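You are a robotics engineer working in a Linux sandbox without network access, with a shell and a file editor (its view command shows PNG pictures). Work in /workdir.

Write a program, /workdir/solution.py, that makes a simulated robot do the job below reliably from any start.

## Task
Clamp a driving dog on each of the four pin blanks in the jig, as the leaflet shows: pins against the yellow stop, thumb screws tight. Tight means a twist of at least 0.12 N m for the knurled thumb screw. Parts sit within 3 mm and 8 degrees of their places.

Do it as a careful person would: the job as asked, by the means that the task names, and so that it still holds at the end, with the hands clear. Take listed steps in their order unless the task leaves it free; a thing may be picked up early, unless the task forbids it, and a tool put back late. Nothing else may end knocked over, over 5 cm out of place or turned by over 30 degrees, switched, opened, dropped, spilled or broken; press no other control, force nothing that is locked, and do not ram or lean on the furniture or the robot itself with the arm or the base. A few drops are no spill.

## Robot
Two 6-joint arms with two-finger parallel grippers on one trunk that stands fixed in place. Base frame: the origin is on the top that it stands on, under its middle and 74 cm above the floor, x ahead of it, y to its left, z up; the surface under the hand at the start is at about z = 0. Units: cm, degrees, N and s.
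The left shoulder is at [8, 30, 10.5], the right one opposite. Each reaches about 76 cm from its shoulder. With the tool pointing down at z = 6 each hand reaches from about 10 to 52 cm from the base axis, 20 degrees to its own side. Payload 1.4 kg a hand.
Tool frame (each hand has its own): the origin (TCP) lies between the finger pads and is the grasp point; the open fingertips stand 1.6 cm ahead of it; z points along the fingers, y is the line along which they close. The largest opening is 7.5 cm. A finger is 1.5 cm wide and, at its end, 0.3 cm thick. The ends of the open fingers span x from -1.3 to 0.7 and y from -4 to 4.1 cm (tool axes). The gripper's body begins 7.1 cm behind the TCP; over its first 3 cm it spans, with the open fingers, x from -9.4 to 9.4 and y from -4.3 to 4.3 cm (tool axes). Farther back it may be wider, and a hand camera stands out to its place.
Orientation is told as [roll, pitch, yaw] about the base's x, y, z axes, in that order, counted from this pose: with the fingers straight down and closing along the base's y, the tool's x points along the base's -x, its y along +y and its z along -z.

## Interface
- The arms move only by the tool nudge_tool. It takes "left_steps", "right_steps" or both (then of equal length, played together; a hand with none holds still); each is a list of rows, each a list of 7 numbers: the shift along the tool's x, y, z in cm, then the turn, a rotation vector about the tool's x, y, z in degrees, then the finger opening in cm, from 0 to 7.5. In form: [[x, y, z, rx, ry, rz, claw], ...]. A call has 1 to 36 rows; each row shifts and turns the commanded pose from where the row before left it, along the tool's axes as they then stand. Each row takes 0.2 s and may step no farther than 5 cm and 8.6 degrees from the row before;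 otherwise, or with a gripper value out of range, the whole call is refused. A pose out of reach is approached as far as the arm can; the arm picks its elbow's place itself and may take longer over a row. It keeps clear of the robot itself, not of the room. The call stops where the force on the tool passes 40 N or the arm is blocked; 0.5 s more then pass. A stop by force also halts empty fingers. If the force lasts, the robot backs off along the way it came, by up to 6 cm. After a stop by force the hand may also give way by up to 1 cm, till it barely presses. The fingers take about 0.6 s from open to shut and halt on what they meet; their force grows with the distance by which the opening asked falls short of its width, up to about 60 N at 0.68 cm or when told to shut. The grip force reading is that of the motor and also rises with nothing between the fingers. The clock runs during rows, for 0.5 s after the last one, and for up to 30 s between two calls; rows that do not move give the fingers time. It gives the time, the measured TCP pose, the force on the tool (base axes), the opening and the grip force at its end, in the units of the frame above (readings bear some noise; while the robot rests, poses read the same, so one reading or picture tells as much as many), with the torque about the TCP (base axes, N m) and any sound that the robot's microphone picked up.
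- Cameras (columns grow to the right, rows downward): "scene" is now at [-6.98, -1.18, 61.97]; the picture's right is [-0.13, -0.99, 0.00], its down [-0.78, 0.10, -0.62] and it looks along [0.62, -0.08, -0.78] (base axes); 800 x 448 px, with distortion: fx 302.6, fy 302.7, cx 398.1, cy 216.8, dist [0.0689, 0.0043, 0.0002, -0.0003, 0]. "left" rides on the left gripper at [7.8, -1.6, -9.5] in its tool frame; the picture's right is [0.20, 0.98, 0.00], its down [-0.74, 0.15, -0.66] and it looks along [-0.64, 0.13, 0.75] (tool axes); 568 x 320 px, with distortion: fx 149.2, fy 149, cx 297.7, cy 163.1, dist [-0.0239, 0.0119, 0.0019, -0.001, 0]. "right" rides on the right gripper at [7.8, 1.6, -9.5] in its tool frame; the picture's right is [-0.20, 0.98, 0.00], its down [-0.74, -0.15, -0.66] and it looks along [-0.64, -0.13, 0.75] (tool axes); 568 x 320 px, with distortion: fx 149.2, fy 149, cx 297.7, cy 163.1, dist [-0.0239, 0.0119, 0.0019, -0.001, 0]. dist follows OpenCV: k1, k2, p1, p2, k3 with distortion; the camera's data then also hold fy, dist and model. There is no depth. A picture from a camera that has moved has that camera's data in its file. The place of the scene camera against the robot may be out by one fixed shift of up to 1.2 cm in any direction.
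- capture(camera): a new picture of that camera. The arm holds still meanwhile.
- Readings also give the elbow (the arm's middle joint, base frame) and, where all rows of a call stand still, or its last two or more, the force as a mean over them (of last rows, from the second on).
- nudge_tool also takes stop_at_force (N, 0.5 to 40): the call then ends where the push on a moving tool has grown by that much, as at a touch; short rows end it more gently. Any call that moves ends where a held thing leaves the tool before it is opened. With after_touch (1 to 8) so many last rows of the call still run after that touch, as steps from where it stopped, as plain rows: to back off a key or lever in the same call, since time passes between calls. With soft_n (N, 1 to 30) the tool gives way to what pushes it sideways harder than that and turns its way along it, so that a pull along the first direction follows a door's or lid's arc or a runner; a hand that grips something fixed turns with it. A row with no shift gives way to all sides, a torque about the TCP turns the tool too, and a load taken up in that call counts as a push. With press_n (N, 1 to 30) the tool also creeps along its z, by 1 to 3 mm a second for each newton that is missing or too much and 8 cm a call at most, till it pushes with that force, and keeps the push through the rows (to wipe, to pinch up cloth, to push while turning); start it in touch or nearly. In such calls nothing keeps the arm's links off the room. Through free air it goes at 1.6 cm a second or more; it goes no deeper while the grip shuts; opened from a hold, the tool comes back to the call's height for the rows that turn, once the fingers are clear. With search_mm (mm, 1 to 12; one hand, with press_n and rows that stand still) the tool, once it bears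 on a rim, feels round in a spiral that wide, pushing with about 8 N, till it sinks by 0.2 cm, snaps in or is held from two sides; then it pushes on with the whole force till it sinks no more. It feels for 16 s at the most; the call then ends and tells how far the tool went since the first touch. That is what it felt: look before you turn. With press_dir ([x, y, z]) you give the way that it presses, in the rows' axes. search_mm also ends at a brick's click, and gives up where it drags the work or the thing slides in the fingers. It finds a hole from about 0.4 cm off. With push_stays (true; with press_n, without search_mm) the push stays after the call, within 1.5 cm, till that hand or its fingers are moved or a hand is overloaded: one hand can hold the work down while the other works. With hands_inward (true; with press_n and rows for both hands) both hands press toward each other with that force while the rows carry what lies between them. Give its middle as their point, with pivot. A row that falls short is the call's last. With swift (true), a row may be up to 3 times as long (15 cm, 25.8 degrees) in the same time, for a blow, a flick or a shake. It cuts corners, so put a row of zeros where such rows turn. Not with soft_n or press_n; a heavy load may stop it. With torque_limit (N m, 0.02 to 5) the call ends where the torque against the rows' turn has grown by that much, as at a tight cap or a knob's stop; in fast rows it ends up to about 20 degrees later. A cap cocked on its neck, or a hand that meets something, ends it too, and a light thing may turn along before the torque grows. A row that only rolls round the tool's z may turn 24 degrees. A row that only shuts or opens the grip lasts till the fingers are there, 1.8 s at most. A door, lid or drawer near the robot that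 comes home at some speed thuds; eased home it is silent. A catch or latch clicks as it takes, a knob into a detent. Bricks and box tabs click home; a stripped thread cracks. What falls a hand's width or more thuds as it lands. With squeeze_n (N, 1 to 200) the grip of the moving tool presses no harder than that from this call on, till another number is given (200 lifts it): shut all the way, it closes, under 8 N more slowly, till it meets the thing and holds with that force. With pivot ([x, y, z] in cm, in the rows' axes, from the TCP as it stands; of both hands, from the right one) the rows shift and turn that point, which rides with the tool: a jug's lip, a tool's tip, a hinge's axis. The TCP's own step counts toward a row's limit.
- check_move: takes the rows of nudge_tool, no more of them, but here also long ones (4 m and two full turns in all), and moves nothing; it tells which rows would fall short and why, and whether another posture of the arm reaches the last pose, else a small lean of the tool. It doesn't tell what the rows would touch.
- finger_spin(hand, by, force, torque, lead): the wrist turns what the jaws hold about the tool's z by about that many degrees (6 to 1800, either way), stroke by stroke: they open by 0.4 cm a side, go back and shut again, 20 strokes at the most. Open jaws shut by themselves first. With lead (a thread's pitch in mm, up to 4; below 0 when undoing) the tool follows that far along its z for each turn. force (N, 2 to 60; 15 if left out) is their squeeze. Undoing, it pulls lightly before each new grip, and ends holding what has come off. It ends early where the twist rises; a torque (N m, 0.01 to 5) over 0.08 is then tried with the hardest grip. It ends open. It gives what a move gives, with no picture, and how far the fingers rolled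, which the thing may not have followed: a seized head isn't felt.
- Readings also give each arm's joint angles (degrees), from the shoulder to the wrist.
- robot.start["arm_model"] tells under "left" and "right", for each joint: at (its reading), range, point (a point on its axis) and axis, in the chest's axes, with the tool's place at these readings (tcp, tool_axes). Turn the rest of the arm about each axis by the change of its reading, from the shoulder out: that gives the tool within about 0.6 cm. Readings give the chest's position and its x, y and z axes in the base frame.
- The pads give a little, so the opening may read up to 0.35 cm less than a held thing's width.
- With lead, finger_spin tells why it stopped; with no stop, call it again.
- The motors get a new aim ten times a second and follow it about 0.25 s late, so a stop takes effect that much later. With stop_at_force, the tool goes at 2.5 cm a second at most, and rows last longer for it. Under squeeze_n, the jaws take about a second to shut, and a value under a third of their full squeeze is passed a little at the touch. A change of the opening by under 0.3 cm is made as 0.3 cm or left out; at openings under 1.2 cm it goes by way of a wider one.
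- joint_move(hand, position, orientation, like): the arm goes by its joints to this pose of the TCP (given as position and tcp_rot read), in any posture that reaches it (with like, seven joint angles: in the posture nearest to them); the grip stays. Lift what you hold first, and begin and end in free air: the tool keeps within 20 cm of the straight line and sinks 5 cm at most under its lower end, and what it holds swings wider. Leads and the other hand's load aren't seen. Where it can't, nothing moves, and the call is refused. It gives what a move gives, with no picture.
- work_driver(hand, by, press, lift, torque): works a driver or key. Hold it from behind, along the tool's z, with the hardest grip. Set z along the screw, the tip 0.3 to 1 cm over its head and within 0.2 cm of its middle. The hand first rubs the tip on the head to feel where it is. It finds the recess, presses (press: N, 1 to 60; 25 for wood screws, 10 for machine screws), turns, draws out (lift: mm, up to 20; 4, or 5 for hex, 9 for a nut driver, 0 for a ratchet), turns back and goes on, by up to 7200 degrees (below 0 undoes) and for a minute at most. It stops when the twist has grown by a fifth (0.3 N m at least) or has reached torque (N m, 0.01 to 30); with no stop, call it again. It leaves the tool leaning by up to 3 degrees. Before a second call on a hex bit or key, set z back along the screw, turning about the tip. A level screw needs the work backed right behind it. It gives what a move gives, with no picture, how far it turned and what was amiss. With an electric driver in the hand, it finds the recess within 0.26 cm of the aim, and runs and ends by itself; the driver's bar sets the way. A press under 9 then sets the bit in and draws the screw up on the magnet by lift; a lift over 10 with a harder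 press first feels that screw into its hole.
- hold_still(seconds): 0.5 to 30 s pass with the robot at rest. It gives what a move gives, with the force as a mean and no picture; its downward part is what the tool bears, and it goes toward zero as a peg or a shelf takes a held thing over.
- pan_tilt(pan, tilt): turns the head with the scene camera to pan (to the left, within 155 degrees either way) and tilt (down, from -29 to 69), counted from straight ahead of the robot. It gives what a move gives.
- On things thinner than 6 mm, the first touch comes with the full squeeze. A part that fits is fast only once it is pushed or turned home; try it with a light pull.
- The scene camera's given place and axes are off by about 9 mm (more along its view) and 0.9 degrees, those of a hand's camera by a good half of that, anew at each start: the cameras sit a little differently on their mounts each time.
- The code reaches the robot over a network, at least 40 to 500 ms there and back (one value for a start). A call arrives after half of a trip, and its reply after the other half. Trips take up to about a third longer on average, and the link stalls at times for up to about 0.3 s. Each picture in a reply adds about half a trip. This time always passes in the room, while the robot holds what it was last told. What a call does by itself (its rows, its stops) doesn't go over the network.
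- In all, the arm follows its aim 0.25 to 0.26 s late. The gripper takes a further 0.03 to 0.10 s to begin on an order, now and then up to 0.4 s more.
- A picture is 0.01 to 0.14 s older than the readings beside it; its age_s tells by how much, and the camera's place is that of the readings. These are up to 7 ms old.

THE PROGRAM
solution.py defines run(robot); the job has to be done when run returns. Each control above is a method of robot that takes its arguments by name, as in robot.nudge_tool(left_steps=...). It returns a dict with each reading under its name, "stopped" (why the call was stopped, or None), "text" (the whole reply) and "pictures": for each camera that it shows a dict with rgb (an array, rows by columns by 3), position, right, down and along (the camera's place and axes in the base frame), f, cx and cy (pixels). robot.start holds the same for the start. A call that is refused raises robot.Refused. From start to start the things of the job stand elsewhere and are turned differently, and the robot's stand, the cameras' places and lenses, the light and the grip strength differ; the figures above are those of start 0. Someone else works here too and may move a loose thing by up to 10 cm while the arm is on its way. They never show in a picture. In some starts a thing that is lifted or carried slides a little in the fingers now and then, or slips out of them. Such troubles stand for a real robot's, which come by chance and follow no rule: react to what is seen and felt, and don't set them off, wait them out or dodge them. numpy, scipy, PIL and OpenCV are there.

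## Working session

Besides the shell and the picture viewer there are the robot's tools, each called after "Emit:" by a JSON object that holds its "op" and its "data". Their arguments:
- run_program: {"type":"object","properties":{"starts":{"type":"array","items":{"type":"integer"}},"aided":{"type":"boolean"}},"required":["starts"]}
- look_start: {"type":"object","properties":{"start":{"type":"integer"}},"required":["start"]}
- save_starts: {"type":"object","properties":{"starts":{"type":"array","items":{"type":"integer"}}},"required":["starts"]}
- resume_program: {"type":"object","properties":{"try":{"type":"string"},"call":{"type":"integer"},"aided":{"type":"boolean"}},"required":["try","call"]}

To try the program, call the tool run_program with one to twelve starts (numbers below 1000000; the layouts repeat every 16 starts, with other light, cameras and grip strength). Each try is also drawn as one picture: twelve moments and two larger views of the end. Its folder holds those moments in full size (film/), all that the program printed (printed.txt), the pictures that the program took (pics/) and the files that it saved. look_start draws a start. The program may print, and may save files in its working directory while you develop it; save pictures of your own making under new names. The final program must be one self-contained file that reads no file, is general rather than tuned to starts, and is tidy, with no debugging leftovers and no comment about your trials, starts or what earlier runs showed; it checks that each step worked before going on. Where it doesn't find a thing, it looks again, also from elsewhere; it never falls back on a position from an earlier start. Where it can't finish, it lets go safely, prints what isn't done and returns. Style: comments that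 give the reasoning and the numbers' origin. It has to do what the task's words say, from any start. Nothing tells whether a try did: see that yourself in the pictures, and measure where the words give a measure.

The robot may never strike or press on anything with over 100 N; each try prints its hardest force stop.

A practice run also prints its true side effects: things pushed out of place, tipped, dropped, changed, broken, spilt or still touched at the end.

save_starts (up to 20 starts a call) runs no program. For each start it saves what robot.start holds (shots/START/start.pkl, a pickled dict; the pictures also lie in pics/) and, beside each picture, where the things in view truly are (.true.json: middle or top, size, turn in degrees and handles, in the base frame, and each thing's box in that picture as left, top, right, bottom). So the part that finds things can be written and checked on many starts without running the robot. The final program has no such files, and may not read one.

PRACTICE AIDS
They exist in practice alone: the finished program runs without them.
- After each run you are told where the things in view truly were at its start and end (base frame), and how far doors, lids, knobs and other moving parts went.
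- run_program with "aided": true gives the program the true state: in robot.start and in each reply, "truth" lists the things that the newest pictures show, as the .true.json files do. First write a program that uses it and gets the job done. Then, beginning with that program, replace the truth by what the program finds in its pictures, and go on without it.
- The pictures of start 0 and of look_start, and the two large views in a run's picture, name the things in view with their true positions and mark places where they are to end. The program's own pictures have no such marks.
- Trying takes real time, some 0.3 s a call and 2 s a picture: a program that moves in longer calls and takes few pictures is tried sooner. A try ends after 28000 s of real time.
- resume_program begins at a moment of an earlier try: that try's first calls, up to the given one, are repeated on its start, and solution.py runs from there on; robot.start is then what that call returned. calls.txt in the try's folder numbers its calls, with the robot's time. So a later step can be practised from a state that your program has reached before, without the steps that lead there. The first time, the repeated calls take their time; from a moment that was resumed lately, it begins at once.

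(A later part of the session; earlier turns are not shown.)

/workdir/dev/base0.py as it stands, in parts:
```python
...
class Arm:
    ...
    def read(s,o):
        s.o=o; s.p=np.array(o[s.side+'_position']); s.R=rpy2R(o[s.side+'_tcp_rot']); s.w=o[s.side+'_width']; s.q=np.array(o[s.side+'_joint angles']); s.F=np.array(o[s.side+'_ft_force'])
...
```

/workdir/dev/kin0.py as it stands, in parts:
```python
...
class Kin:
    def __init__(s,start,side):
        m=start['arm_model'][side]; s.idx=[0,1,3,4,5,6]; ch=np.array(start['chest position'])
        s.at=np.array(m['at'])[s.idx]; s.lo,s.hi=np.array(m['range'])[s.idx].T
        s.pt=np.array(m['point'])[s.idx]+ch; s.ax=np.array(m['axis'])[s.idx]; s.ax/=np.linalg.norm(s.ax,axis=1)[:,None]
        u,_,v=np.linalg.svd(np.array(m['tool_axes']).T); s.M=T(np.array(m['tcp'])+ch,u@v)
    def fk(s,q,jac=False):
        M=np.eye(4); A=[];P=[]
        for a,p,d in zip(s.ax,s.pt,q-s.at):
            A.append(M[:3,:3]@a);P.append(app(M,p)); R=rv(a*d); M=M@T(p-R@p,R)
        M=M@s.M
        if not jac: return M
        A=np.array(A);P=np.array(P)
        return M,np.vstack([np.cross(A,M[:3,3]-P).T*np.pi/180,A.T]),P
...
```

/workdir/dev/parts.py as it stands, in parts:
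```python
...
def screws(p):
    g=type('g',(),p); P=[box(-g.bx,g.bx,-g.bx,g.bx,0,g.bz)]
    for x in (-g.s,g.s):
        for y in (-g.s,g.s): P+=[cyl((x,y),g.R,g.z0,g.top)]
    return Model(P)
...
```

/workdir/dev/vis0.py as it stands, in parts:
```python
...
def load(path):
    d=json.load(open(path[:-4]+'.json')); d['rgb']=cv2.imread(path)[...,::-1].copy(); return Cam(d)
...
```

View /tmp/b.jpg

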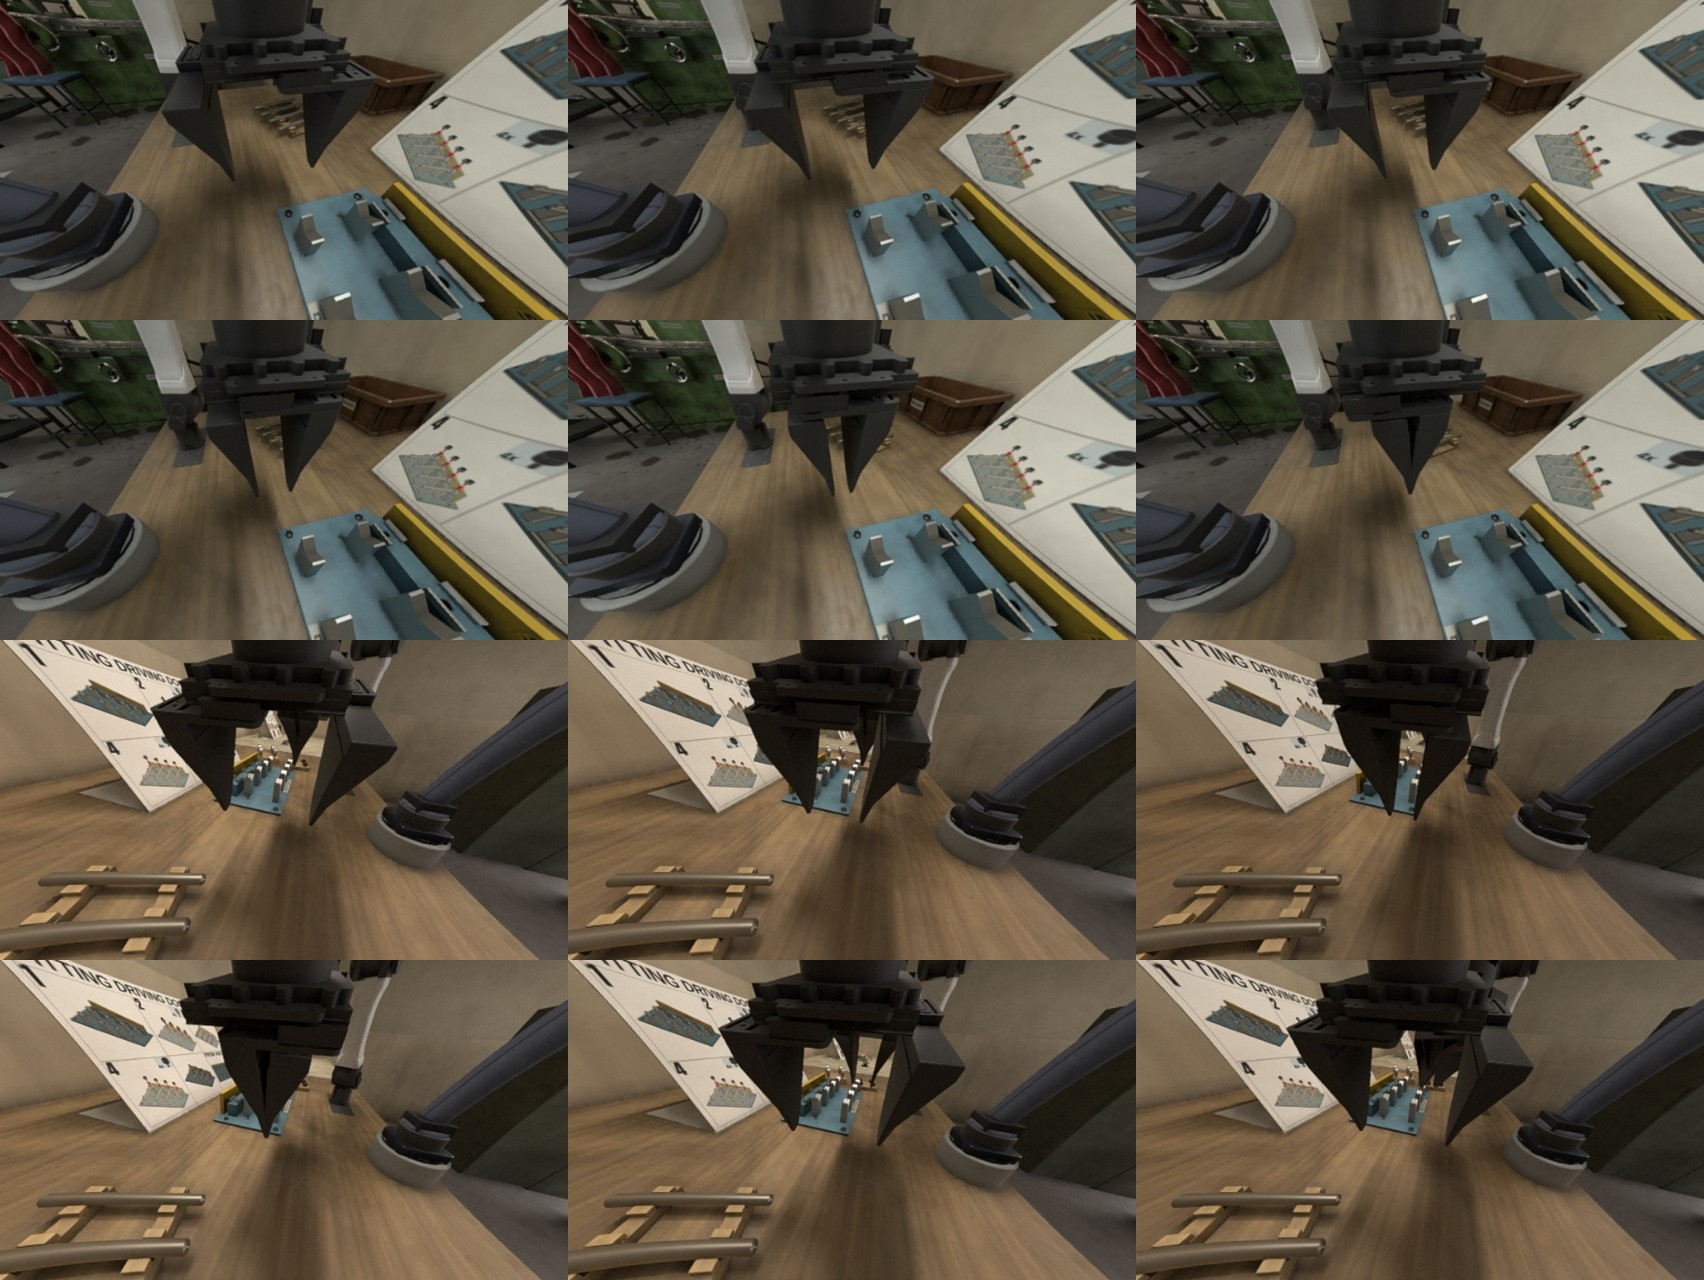

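```bash
cd /workdir; cat > /tmp/v.py <<'E'
import sys; sys.path.insert(0,'/workdir/dev')
from kin0 import *
np.set_printoptions(precision=3,suppress=True,linewidth=200)
for i in (4,0):
  st=pickle.load(open(f'/workdir/shots/{i}/start.pkl','rb'))
  for side in('right','left')[:1 if i else 2]:
    k=Kin(st,side); print(k.at,k.lo,k.hi)
    M,J,P=k.fk(np.array([0,0,90,0,90,0.]),True); print(np.c_[P,J[3:].T]); print(M)
print({k:v for k,v in st.items() if k not in('pictures','text','arm_model')}); print({k:v for k,v in st['pictures']['scene'].items() if k!='rgb'})
for i in range(16):
    t=json.load(open(f'/workdir/shots/{i}/pics/000_scene.true.json'))['things']; s2=pickle.load(open(f'/workdir/shots/{i}/start.pkl','rb'))
    print(i,[(x['name'][:5],*x['centre'][:2],x['yaw']) for x in t if x['name'] in('pin rest','dog block','screw block') or 'leaf' in x['name']],s2['right_position'])
for i in (16,32,31,47):
    t=json.load(open(f'/workdir/shots/{i}/pics/000_scene.true.json'))['things']
    print(i,[(x['name'][:5],*x['centre'][:2],x['yaw']) for x in t if x['name'] in('pin rest','dog block','screw block') or 'leaf' in x['name']])
E
python /tmp/v.py
```

```text
[-58.91   2.   102.78  76.08  90.57 -58.36] [-148.  -88.    2.  -88.    2. -118.] [173. 118. 175.  88. 178. 118.]
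[[  6.03  -30.      6.42    0.      0.      1.   ]
 [  8.026 -30.001  10.51    0.      1.      0.   ]
 [  8.029 -29.998  36.916   0.      1.      0.   ]
 [ 32.53  -30.002  42.915   0.      1.     -0.   ]
 [ 39.932 -30.005  46.866  -0.      0.     -1.   ]
 [ 43.461 -29.999  42.92    1.      0.     -0.   ]]
[[ -0.      0.      1.     56.565]
 [ -0.      1.     -0.    -29.993]
 [ -1.     -0.     -0.     38.511]
 [  0.      0.      0.      1.   ]]
[11.85 25.06 74.11 81.51 89.28 11.52] [-148.  -88.    2.  -88.    2. -118.] [173. 118. 175.  88. 178. 118.]
[[  5.99  -29.99    6.41    0.      0.      1.   ]
 [  7.992 -29.991  10.5    -0.      1.      0.   ]
 [  7.988 -29.987  36.903  -0.      1.     -0.   ]
 [ 32.489 -29.991  42.905  -0.      1.     -0.   ]
 [ 39.893 -29.984  46.857   0.     -0.     -1.   ]
 [ 43.42  -29.986  42.902   1.      0.      0.   ]]
[[  0.     -0.      1.     56.525]
 [  0.      1.      0.    -29.99 ]
 [ -1.      0.      0.     38.507]
 [  0.      0.      0.      1.   ]]
[ 0.52 24.75 76.19 79.19 89.27  0.79] [-148.  -88.    2.  -88.    2. -118.] [173. 118. 175.  88. 178. 118.]
[[ 5.99  30.01   6.41   0.     0.    -1.   ]
 [ 7.99  30.008 10.5    0.     1.     0.   ]
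 [ 7.986 30.009 36.904  0.     1.     0.   ]
 [32.494 30.007 42.904  0.     1.    -0.   ]
 [39.895 30.013 46.851  0.    -0.     1.   ]
 [43.424 30.012 42.899 -1.     0.     0.   ]]
[[-0.     0.     1.    56.526]
 [ 0.     1.    -0.    30.009]
 [-1.     0.    -0.    38.5  ]
 [ 0.     0.     0.     1.   ]]
{'stopped': None, 'clock': 0.0, 'left_position': [39.78, 29.43, 11.69], 'left_tcp_rot': [-0.7, 0.1, 0.3], 'left_ft_force': [0.3, -0.8, -0.4], 'left_moment': [-0.03, -0.02, 0.03], 'left_width': 7.5, 'left_gripper_force': 0.0, 'left_joint angles': [0.5, 24.8, 0.0, 76.2, 79.2, 89.3, 0.8], 'left_elbow': [19.11, 29.91, 34.51], 'right_position': [38.82, -22.02, 12.44], 'right_tcp_rot': [0.6, 0.8, 0.3], 'right_ft_force': [-0.4, -0.7, -0.5], 'right_moment': [0.01, -0.01, -0.02], 'right_width': 7.5, 'right_gripper_force': 0.0, 'right_joint angles': [11.9, 25.1, 0.0, 74.1, 81.5, 89.3, 11.5], 'right_elbow': [18.9, -27.31, 34.41], 'chest position': [-0.01, 0.01, 10.5], 'chest axes': [[1.0, 0.0, 0.0], [0.0, 1.0, 0.0], [0.0, 0.0, 1.0]], 'head pan, tilt': [-7.5, 51.5]}
{'position': array([-6.98, -1.18, 61.97]), 'right': array([-0.13 , -0.992,  0.   ]), 'down': array([-0.776,  0.102, -0.622]), 'along': array([ 0.617, -0.081, -0.783]), 'f': 302.6, 'cx': 398.1, 'cy': 216.8, 'fy': 302.7, 'dist': array([ 0.069,  0.004,  0.   , -0.   ,  0.   ]), 'model': 'radial', 'age_s': 0.038}
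0 [('screw', 23.8, 14.2, 152.0), ('leafl', 64.5, -29.4, -159.0), ('dog b', 17.6, -6.8, -176.0), ('pin r', 74.2, 6.7, -148.0)] [38.82, -22.02, 12.44]
1 [('pin r', 28.6, 19.9, -83.0), ('screw', 25.5, -41.7, -92.0), ('dog b', 37.8, -47.3, -92.0)] [15.82, -53.83, 12.46]
2 [('screw', 30.0, 16.0, -163.0), ('dog b', 13.6, -9.1, -170.0), ('pin r', 74.5, 3.5, -149.0)] [39.69, -29.42, 12.54]
3 [('leafl', 49.2, -47.6, -92.0), ('pin r', 21.2, -6.9, -97.0), ('dog b', 27.4, -62.9, -73.0)] [39.76, -29.38, 12.79]
4 [('pin r', 33.4, 25.6, -73.0), ('screw', 22.1, -40.9, -80.0), ('dog b', 37.5, -43.5, -67.0)] [15.81, -53.84, 12.47]
5 [('pin r', 34.7, 23.9, -82.0), ('screw', 21.8, -43.0, -73.0), ('dog b', 36.0, -40.9, -95.0)] [15.8, -53.84, 12.5]
6 [('leafl', 57.2, -32.0, -87.0), ('pin r', 34.2, -9.4, -115.0), ('dog b', 38.8, -62.0, -89.0)] [39.85, -29.46, 12.45]
7 [('pin r', 31.6, 22.6, -123.0), ('screw', 18.8, -42.2, -73.0), ('dog b', 37.3, -42.3, -75.0)] [15.84, -53.84, 12.5]
8 [('pin r', 26.2, 26.4, -117.0), ('screw', 17.7, -39.7, -92.0), ('dog b', 38.3, -45.3, -77.0)] [15.86, -53.85, 12.51]
9 [('pin r', 28.8, 22.8, -118.0), ('screw', 23.8, -40.8, -111.0), ('dog b', 37.7, -42.4, -102.0)] [15.82, -53.79, 12.45]
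10 [('pin r', 31.2, 23.1, -82.0), ('screw', 21.8, -43.4, -65.0), ('dog b', 37.2, -47.6, -98.0)] [15.82, -53.9, 12.45]
11 [('screw', 17.3, -42.9, -79.0), ('pin r', 27.2, 27.6, -67.0), ('dog b', 37.3, -43.7, -107.0)] [15.79, -53.83, 12.44]
12 [('screw', 10.1, -59.2, -89.0), ('dog b', 27.3, -63.1, -102.0), ('pin r', 20.4, -6.9, -102.0)] [8.53, -63.92, 12.58]
13 [('screw', 21.0, -44.7, -116.0), ('pin r', 32.7, 19.7, -100.0), ('dog b', 36.9, -41.4, -95.0)] [15.87, -53.83, 12.49]
14 [('screw', 22.5, 15.3, -180.0), ('dog b', 13.3, -10.1, -166.0), ('pin r', 73.8, 11.1, -161.0)] [39.81, -29.36, 12.5]
15 [('screw', 22.2, 16.2, -172.0), ('leafl', 54.4, -23.5, -174.0), ('dog b', 16.8, -8.8, 175.0), ('pin r', 74.9, 13.6, 169.0)] [37.85, -40.76, 12.76]
16 [('screw', 23.8, 14.2, 152.0), ('leafl', 64.5, -29.4, -159.0), ('dog b', 17.6, -6.8, -176.0), ('pin r', 74.2, 6.7, -148.0)]
32 [('screw', 23.8, 14.2, 152.0), ('leafl', 64.5, -29.4, -159.0), ('dog b', 17.6, -6.8, -176.0), ('pin r', 74.2, 6.7, -148.0)]
31 [('screw', 22.2, 16.2, -172.0), ('leafl', 54.4, -23.5, -174.0), ('dog b', 16.8, -8.8, 175.0), ('pin r', 74.9, 13.6, 169.0)]
47 [('screw', 22.2, 16.2, -172.0), ('leafl', 54.4, -23.5, -174.0), ('dog b', 16.8, -8.8, 175.0), ('pin r', 74.9, 13.6, 169.0)]
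```

```bash
mkdir -p /workdir/src && cd /workdir/src && cat > a_geometry.py <<'E'
"""Clamps a driving dog on each of four pin blanks, in the leaflet's order: dogs, pins, thumb screws.

The holes leave under a millimetre of room, while the arms read centimetres wrong and stick in
their joints. So the program keeps one estimate (a Kalman filter) of where each thing is and of how
each arm and camera errs, feeds it by fitting the things' outlines to the pictures, and steers the
joints with their friction allowed for. Units: cm, degrees, N. A pose is a 4 x 4 matrix.
"""
import cv2
import numpy as np
from scipy.sparse.csgraph import dijkstra
from scipy.spatial import ConvexHull
from scipy.spatial.transform import Rotation


class Trouble(Exception):
    """A step did not work; the text says what was seen or felt."""


# ---------------------------------------------------------------------------------- geometry

def frame(place=(0, 0, 0), axes=np.eye(3)):
    pose = np.eye(4)
    pose[:3, :3], pose[:3, 3] = axes, place
    return pose


def shift(x=0, y=0, z=0):
    return frame((x, y, z))


def turn(x=0, y=0, z=0):
    return step((0, 0, 0, x, y, z))


def step(move):
    """The pose reached by a shift (first three numbers) and a rotation vector (last three)."""
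    return frame(move[:3], cv2.Rodrigues(np.radians(np.array(move[3:], float)))[0])


def inv(pose):
    return frame(-pose[:3, 3] @ pose[:3, :3], pose[:3, :3].T)


def gap(a, b):
    """The step, in a's axes, that leads from pose a to pose b."""
    d = inv(a) @ b
    return np.r_[d[:3, 3], Rotation.from_matrix(d[:3, :3]).as_rotvec(degrees=True)]


def apply(pose, points):
    return np.asarray(points) @ pose[:3, :3].T + pose[:3, 3]


def norm(v):
    return np.sqrt(np.einsum('...i,...i', v, v))


def unit(v):
    return v / (norm(v)[..., None] + 1e-12)


def angle(a, b):
    return np.degrees(np.arccos(np.clip(np.einsum('...i,...i', unit(a), unit(b)), -1, 1)))


def line(a, b, count):
    """Poses along the straight way from a to b, without a itself."""
    return np.array([a @ step(gap(a, b) * k / count) for k in range(1, count + 1)])


UP = np.array([0., 0, 1])
DOWNWARD = np.diag([-1., 1, -1, 1])  # the tool's pose at roll = pitch = yaw = 0


E
cat > b_chain.py <<'E'
# -------------------------------------------------------------------------------- kinematics

JOINTS = [0, 1, 3, 4, 5, 6]  # of the seven angles in a reading, the third never moves
SQUARE = np.array([0., 0, 90, 0, 90, 0])  # upper arm upright, forearm and tool straight ahead
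TIP = 1.6  # the fingertips stand this far ahead of the TCP


def hand_balls():
    """Balls that fill the gripper, as (x, y, z, radius, finger) with the fingers shut.

    A finger is a wedge whose outline was measured in the hand cameras' pictures; the body's
    sizes are those of the robot's description.
    """
    balls = []
    for z in (1.45, 1, .5, 0, -.6, -1.3, -2.1, -3, -4, -5, -6.2):
        back = np.interp(-z, (-1.6, 3.7, 4.8), (-.8, -4.6, -9.4))
        front = np.interp(-z, (-1.6, 1.3), (.5, .7))
        radius = np.interp(-z, (-1.6, 1.3, 5), (.15, .4, 1.35))
        count = int((front - back - 2 * radius) / max(.6, 1.5 * radius)) + 2
        for x in np.linspace(back + radius, front - radius, count):
            balls += [(x, side * radius, z, radius, side) for side in (-1, 1)]
    balls += [(x, y, -8.3, 1.5, 0) for x in (-8, -5.6, -3.2, -.7) for y in (-2.9, 0, 2.9)]
    balls += [(-4.4, 0, z, 3.3, 0) for z in (-11, -14, -17)]
    return np.array(balls + [(-8, 0, -10, 1.6, 0)])


HAND_BALLS = hand_balls()
# (link, ahead of the base axis, height, radius) in the square posture, from the scene pictures
LINK_BALLS = np.array(
    [(0, 0, 3, 4.6), (0, 1, 9.5, 5), (1, 2, 16, 3.6), (1, 2, 21, 3.4), (1, 2, 26, 3.6),
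     (1, 2, 31, 4.8), (1, 2, 37, 5.5), (2, 7, 42, 5), (2, 13, 43, 3.8), (2, 18, 43, 3.6),
     (2, 23, 43, 4), (2, 27, 43, 4.5), (3, 30, 46, 4), (3, 34, 48.5, 3.8)])


class Chain:
    """One arm as its motors see it: poses from joint angles and back, for many at once."""

    def __init__(self, start, side):
        model = start['arm_model'][side]
        chest = frame(start['chest position'], np.transpose(start['chest axes']))
        self.low, self.high = np.array(model['range'], float)[JOINTS].T
        self.zero = np.array(model['at'])[JOINTS]
        self.points = apply(chest, model['point'])[JOINTS]
        self.axes = unit(np.array(model['axis'])[JOINTS] @ chest[:3, :3].T)
        axes = Rotation.from_matrix(np.transpose(model['tool_axes'])).as_matrix()
        self.tcp = chest @ frame(model['tcp'], axes)
        # Counted from the square posture, the links' lengths can be read off directly.
        self.points, self.axes, self.tcp = self.joints(SQUARE)
        self.zero = SQUARE
        self.base = self.points[0]

    def links(self, q):
        """How each link has moved from the posture self.zero."""
        a = np.radians(q - self.zero)[..., None, None]
        k = np.cross(np.eye(3), self.axes[:, None])
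        links = np.zeros(a.shape[:-2] + (4, 4))
        links[..., :3, :3] = np.eye(3) + np.sin(a) * k + (1 - np.cos(a)) * (k @ k)
        links[..., :3, 3] = self.points - (links[..., :3, :3] @ self.points[..., None])[..., 0]
        links[..., 3, 3] = 1
        for j in range(1, 6):
            links[..., j, :, :] = links[..., j - 1, :, :] @ links[..., j, :, :]
        return links

    def tool(self, q):
        return self.links(q)[..., 5, :, :] @ self.tcp

    def joints(self, q):
        """Each joint's point and axis, and the tool's pose."""
        links = self.links(q)
        points = (links[:, :3, :3] @ self.points[..., None])[..., 0] + links[:, :3, 3]
        return points, (links[:, :3, :3] @ self.axes[..., None])[..., 0], links[5] @ self.tcp

    def jacobian(self, q):
        """The tool's step, in its own axes, for a degree of each joint."""
        points, axes, tool = self.joints(q)
        moves = np.radians(np.cross(axes, tool[:3, 3] - points))
        return np.c_[moves @ tool[:3, :3], axes @ tool[:3, :3]].T

    def solve(self, poses):
        """Elbow-up joint angles for the poses; NaN beyond the arm's length."""
        shoulder, elbow, wrist, crossing = self.points[1:5].copy()
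        crossing[2] = self.points[5, 2]  # where the last two joints' axes meet
        upper, fore, neck = norm(elbow - shoulder), norm(wrist - elbow), crossing[0] - wrist[0]
        w = poses[..., :3, :3] @ apply(inv(self.tcp), crossing) + poses[..., :3, 3] - self.base
        swing = np.arctan2(w[..., 1], w[..., 0])
        a = poses[..., :3, :3] @ self.tcp[:3, :3].T
        c, s = np.cos(swing)[..., None], np.sin(swing)[..., None]
        ahead, aside = c * a[..., 0, :] + s * a[..., 1, :], c * a[..., 1, :] - s * a[..., 0, :]
        pitch = np.arctan2(-a[..., 2, 0], ahead[..., 0])
        yaw = np.arcsin(np.clip(aside[..., 0], -1, 1))
        roll = np.arctan2(-aside[..., 2], aside[..., 1])
        r = norm(w[..., :2]) - neck * np.cos(pitch) - (shoulder - self.base)[0]
        z = w[..., 2] + neck * np.sin(pitch) - (shoulder - self.base)[2]
        bend = (r * r + z * z - upper ** 2 - fore ** 2) / (2 * upper * fore)
        bend = np.arccos(np.where(abs(bend) < 1, bend, np.nan))
        lean = np.arctan2(r, z) - np.arctan2(fore * np.sin(bend), upper + fore * np.cos(bend))
        bend = bend + np.arcsin((wrist - elbow)[2] / fore) - np.pi / 2
        q = np.stack([swing, lean, bend, pitch - lean - bend, yaw, roll], -1)
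        return SQUARE + np.degrees(q) * np.sign(self.axes.sum(1))

    def margin(self, q):
        """Degrees left to the nearest limit.

        The elbow is kept from straightening (at 14) and the shoulder from leaning far back,
        where no camera has looked.
        """
        low = np.maximum(self.low, (-180, -45, 20, -180, 10, -180))
        return np.nan_to_num(np.minimum(q - low, self.high - q).min(-1), nan=-99)

    def balls(self, q, hand):
        """Centres of the link balls and then of the hand's balls, for each posture in q."""
        links = self.links(q)
        own = links[..., LINK_BALLS[:, 0].astype(int), :3, :]
        x, y = self.base[0] + LINK_BALLS[:, 1:2], self.base[1]
        arm = own[..., 0] * x + own[..., 1] * y + own[..., 2] * LINK_BALLS[:, 2:3] + own[..., 3]
        tool = links[..., 5, :, :] @ self.tcp
        held = hand[:, :3] @ np.swapaxes(tool[..., :3, :3], -1, -2) + tool[..., None, :3, 3]
        return np.concatenate([arm, held], -2), np.r_[LINK_BALLS[:, 3], hand[:, 3]]


E
cat > /workdir/dev/lib.py <<'E'
"""dev helper: load the src modules into one namespace"""
import glob, os, sys, pickle, json, time
os.environ.setdefault('OPENBLAS_NUM_THREADS','1')
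for _f in sorted(glob.glob('/workdir/src/[a-y]_*.py')):
    exec(compile(open(_f).read(),_f,'exec'),globals())
np.set_printoptions(precision=2,suppress=True,linewidth=200)
def start_of(i): return pickle.load(open(f'/workdir/shots/{i}/start.pkl','rb'))
def truth_of(i):
    out={}
    for c in ('scene','left','right'):
        for t in json.load(open(f'/workdir/shots/{i}/pics/000_{c}.true.json'))['things']: out[(t['name'],*t['centre'])]=t
    return list(out.values())
def tile(ims,cols,out='/tmp/a.jpg'):
    h=max(i.shape[0] for i in ims); w=max(i.shape[1] for i in ims)
    ims=[np.pad(i,((0,h-i.shape[0]),(0,w-i.shape[1]),(0,0))) for i in ims]
    while len(ims)%cols: ims.append(np.zeros_like(ims[0]))
    cv2.imwrite(out,np.vstack([np.hstack(ims[r:r+cols]) for r in range(0,len(ims),cols)]),[1,90])
E
cd /workdir/dev; cat > /tmp/t.py <<'E'
import sys; sys.path.insert(0,'/workdir/dev')
from lib import *
print(len(HAND_BALLS))
st=start_of(4)
for side in('left','right'):
    c=Chain(st,side); q=np.random.default_rng(0).uniform([-80,0,30,0,40,-100],[80,70,120,85,140,100],(1000,6))
    t=time.time(); G=c.tool(q); q2=c.solve(G); print(time.time()-t,np.abs(q2-q).max(0),np.median(np.abs(q2-q),0))
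    q=np.array(st[side+'_joint angles'])[JOINTS]; print(c.tool(q)[:3,3],st[side+'_position'])
    J=c.jacobian(q); print(np.abs(J-np.array([gap(c.tool(q),c.tool(q+d*1e-3))*1e3 for d in np.eye(6)]).T).max())
t=time.time()
for i in range(1000): c.tool(q)
print(time.time()-t)
E
python /tmp/t.py
```

```text
116
0.013898849487304688 [0.01 0.07 0.13 0.05 0.01 0.01] [0.   0.03 0.04 0.01 0.   0.  ]
[39.72 29.47 11.74] [39.7, 29.44, 11.75]
5.130785458927825e-06
0.005480289459228516 [0.01 0.09 0.18 0.09 0.01 0.02] [0.01 0.01 0.02 0.01 0.   0.  ]
[ 15.82 -53.82  12.49] [15.81, -53.84, 12.47]
3.663784439389417e-06
0.07233881950378418
```

```bash
cd /workdir/src && cat > c_shapes.py <<'E'
# ------------------------------------------------------------------------------------ shapes
# All sizes were measured by fitting these outlines to close pictures from several sides.

class Shape:
    """Edges for the cameras to find, convex lumps that hide things, and bounds for the arms."""

    def __init__(self):
        self.edges, self.lumps, self.bounds = [], [], []

    @staticmethod
    def layout(outline, level, axis):
        points = np.full((len(outline), 3), float(level))
        points[:, [(axis + 1) % 3, (axis + 2) % 3]] = outline
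        return points

    def prism(self, outline, low, high, axis=2, smooth=False, lumps=(slice(None),), foot=True):
        """An anticlockwise outline drawn out along an axis.

        A smooth side shows only as a silhouette. lumps splits a hollow outline into convex parts.
        Without foot, the lower edges are left out: they are lost in shadow or in the next part.
        """
        a, b, end = self.layout(outline, low, axis), self.layout(outline, high, axis), np.eye(3)[axis]
        sides = unit(np.cross(np.roll(a, -1, 0) - a, end))
        for i in range(len(a)):
            self.edges += [(b[i - 1], b[i], sides[i - 1], end, False),
                           (a[i], b[i], sides[i - 1], sides[i], smooth)]
            if foot:
                self.edges.append((a[i - 1], a[i], sides[i - 1], -end, False))
        for part in lumps:
            sides = unit(np.cross(np.roll(a[part], -1, 0) - a[part], end))
            self.lumps.append(np.c_[np.r_[sides, [end, -end]],
                                    np.r_[(sides * a[part]).sum(1), high, -low]])
        axes = np.roll(np.eye(3), 2 - axis, 1)
        corner, far = a.min(0), b.max(0)
        self.bounds.append((frame((corner + far) / 2, axes), (far - corner) @ axes / 2, smooth))
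        return self

    def box(self, x0, x1, y0, y1, z0, z1, **options):
        return self.prism([(x0, y0), (x1, y0), (x1, y1), (x0, y1)], z0, z1, **options)

    @staticmethod
    def circle(middle, radius, count):
        t = (np.arange(count) + .5) * 2 * np.pi / count
        return middle + radius * (1 + 3.3 / count ** 2) * np.c_[np.cos(t), np.sin(t)]

    def rod(self, radius, low, high, axis=2, middle=(0, 0), **options):
        return self.prism(self.circle(middle, radius, 24), low, high, axis, True, **options)

    def rim(self, radius, level, axis=2, middle=(0, 0), facing=1):
        """The mouth of a hole."""
        a, out = self.layout(self.circle(middle, radius, 16), level, axis), np.eye(3)[axis] * facing
        self.edges += [(a[i - 1], a[i], out, out, False) for i in range(16)]
        return self

    def done(self):
        """Packs the lists into arrays and lays points 1.2 mm apart along the edges."""
        a, b, self.face1, self.face2, self.smooth = map(np.array, zip(*self.edges))
        counts = np.ceil(norm(b - a) / .12).astype(int)
        self.owner = np.repeat(np.arange(len(a)), counts)
        along = np.concatenate([(np.arange(n) + .5) / n for n in counts])[:, None]
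        self.points = a[self.owner] + along * (b - a)[self.owner]
        self.strides = ((b - a) / counts[:, None])[self.owner]
        self.middles = (a + b) / 2
        self.planes = np.concatenate(self.lumps)
        self.first = np.cumsum([0] + [len(lump) for lump in self.lumps[:-1]])
        corner, far = np.r_[a, b].min(0), np.r_[a, b].max(0)
        self.hull = (frame((corner + far) / 2), (far - corner) / 2, False)
        return self

    def hides(self, eye, points):
        """Whether the sight lines from eye to the points pass through the shape."""
        rise = (points - eye) @ self.planes[:, :3].T + 1e-9
        reach = (self.planes[:, 3] - .03 - self.planes[:, :3] @ eye) / rise
        enter = np.maximum.reduceat(np.where(rise < 0, reach, 0), self.first, 1)
        leave = np.minimum.reduceat(np.where(rise > 0, reach, 1), self.first, 1)
        return (enter < leave).any(1)


# The jig's origin is on the table under the middle of the row of holes; x points to the stop.
STATIONS = (-10.5, -3.5, 3.5, 10.5)
RAIL_TOP, STOP_FACE, AXIS_HEIGHT = 3.74, 2.15, 5.38
V_BLOCKS, V_HALF = (-10.6, -3.4), .7


def jig_shape():
    jig = Shape().box(-12.71, 3.25, -15.86, 15.86, 0, .58, foot=False)
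    jig.box(-1.19, 1.23, -12.98, 12.98, .58, RAIL_TOP).box(STOP_FACE, 3.12, -12.96, 12.96, .58, 6.06)
    cheek = np.array([(RAIL_TOP, .775), (4.21, .775), (4.58, .924), (4.58, 1.21), (RAIL_TOP, 1.21)])
    vee = np.array([(0, .58), (1.49, .58), (1.49, 5.77), (1.24, 5.77), (0, 4.535),
                    (-1.24, 5.77), (-1.49, 5.77), (-1.49, .58)])
    for y in STATIONS:
        jig.prism(cheek, y - 1.4, y + 1.4, 1).prism(cheek[::-1] * (1, -1), y - 1.4, y + 1.4, 1)
        jig.rim(.37, RAIL_TOP, middle=(0, y))
        for x in V_BLOCKS:
            jig.prism(vee + (y, 0), x - V_HALF, x + V_HALF, 0, lumps=(slice(5), [4, 5, 6, 7, 0]))
    jig.edges = [e for e in jig.edges if e[4] or abs(e[0][2] - .58) > .01 or angle(e[2], -UP) > 1
                 or angle(e[3], -UP) > 1]
    return jig.done()


# A dog's origin is the middle of its ring, x along the bore, z toward the threaded boss.
BOSS_TOP, TAIL = 1.9, 4.6
# A screw's origin is the middle of its head, a pin's its own middle with x along it.
HEAD_RADIUS, HEAD_HALF, SHANK = 1.09, .5, 2.3
PIN_RADIUS, PIN_HALF = .6, 7.5


def dog_shape():
    dog = Shape().rod(1.7, -.69, .69, 0).rim(.78, .69, 0).rim(.78, -.69, 0, facing=-1)
    dog.rod(.65, 1.4, BOSS_TOP, foot=False).rim(.3, BOSS_TOP)
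    return dog.rod(.3, -TAIL, -1.5).done()


def rest_shape():
    rest = Shape()
    for side in (-1, 1):
        y0, y1 = sorted((3.43 * side, 5. * side))
        rest.box(-8.2, 8.2, y0, y1, 0, 2)
        for x in np.add.outer(PIN_PLACES, (-1.035, 1.035)).ravel():
            rest.box(x - .345, x + .345, y0, y1, 2, 2.68, foot=False)
        rest.box(7.4 * side - .8, 7.4 * side + .8, -3.43, 3.43, 0, .8)
    return rest.done()


def leaflet_shape():
    """An A3 sheet that leans back on an easel of about the same width."""
    sheet = Shape().prism([(-9.65, 0), (-9.35, 0), (4.1, 26.4), (3.8, 26.5)], -21, 21, 0)
    sheet.bounds = [(shift(0, -2.9, 13.25) @ turn(-26.9), np.array([21, .3, 14.9]), False),
                    (shift(0, 5.5, 10) @ turn(22), np.array([21, .3, 10.8]), False),
                    (shift(0, 0, .3), np.array([21, 9.65, .3]), False)]
    return sheet.done()


PIN_PLACES = (-6.3, -2.1, 2.1, 6.3)
SHAPES = {
    'jig': jig_shape(),
    'leaflet': leaflet_shape(),
    'dog': dog_shape(),
    'pin': Shape().rod(PIN_RADIUS, -PIN_HALF, PIN_HALF, 0).done(),
    'screw': Shape().rod(HEAD_RADIUS, -HEAD_HALF, HEAD_HALF).rod(.3, -SHANK, -.4).done(),
    'dog block': Shape().box(-5.75, 5.75, -5.25, 5.25, 0, 2.8).done(),
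    'pin rest': rest_shape(),
    'screw block': Shape().box(-4.5, 4.5, -4.5, 4.5, 0, 1.72).done(),
}
STORES = {'dog': 'dog block', 'pin': 'pin rest', 'screw': 'screw block'}
# where the parts wait in their stores
PLACES = {
    'dog': [shift(x, y, 5) @ turn(z=90) for x in (-3.2, 3.2) for y in (-3.2, 3.2)],
    'pin': [shift(x, 0, 2.6) @ turn(z=90) for x in PIN_PLACES],
    'screw': [shift(x, y, 2.7) for x in (-2.6, 2.6) for y in (-2.6, 2.6)],
}


E
cd /workdir; cat > /tmp/m.py <<'E'
import sys; sys.path.insert(0,'/workdir/dev')
from lib import *
ims=[]
for i in (0,3,4,6,13,15,18,23,25,28,30,35):
    p=start_of(i)['pictures']['scene']; g=np.log(cv2.GaussianBlur(p['rgb'].astype(np.float32),(0,0),.7)+8)
    L=g.mean(2); w=g[...,0]-g[...,2]; e=g[...,1]-(g[...,0]+g[...,2])/2
    sel=(slice(250,400),slice(250,550)); m=[np.median(a[sel]) for a in (L,w,e)]; print(i,np.array(m))
    im=np.dstack([(L-m[0])*100+128,(e-m[2])*500+128,(w-m[1])*200+128]).clip(0,255).astype(np.uint8)
    ims.append(cv2.resize(im,None,fx=.66,fy=.66,interpolation=cv2.INTER_AREA))
tile(ims,3)
E
python /tmp/m.py
```

```text
0 [4.56 0.35 0.02]
3 [4.82 0.43 0.05]
4 [4.74 0.42 0.04]
6 [4.84 0.37 0.03]
13 [4.83 0.45 0.04]
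15 [4.73 0.32 0.02]
18 [4.59 0.44 0.04]
23 [4.9  0.45 0.05]
25 [4.88 0.39 0.04]
28 [4.63 0.38 0.05]
30 [4.81 0.41 0.05]
35 [4.84 0.59 0.03]
```

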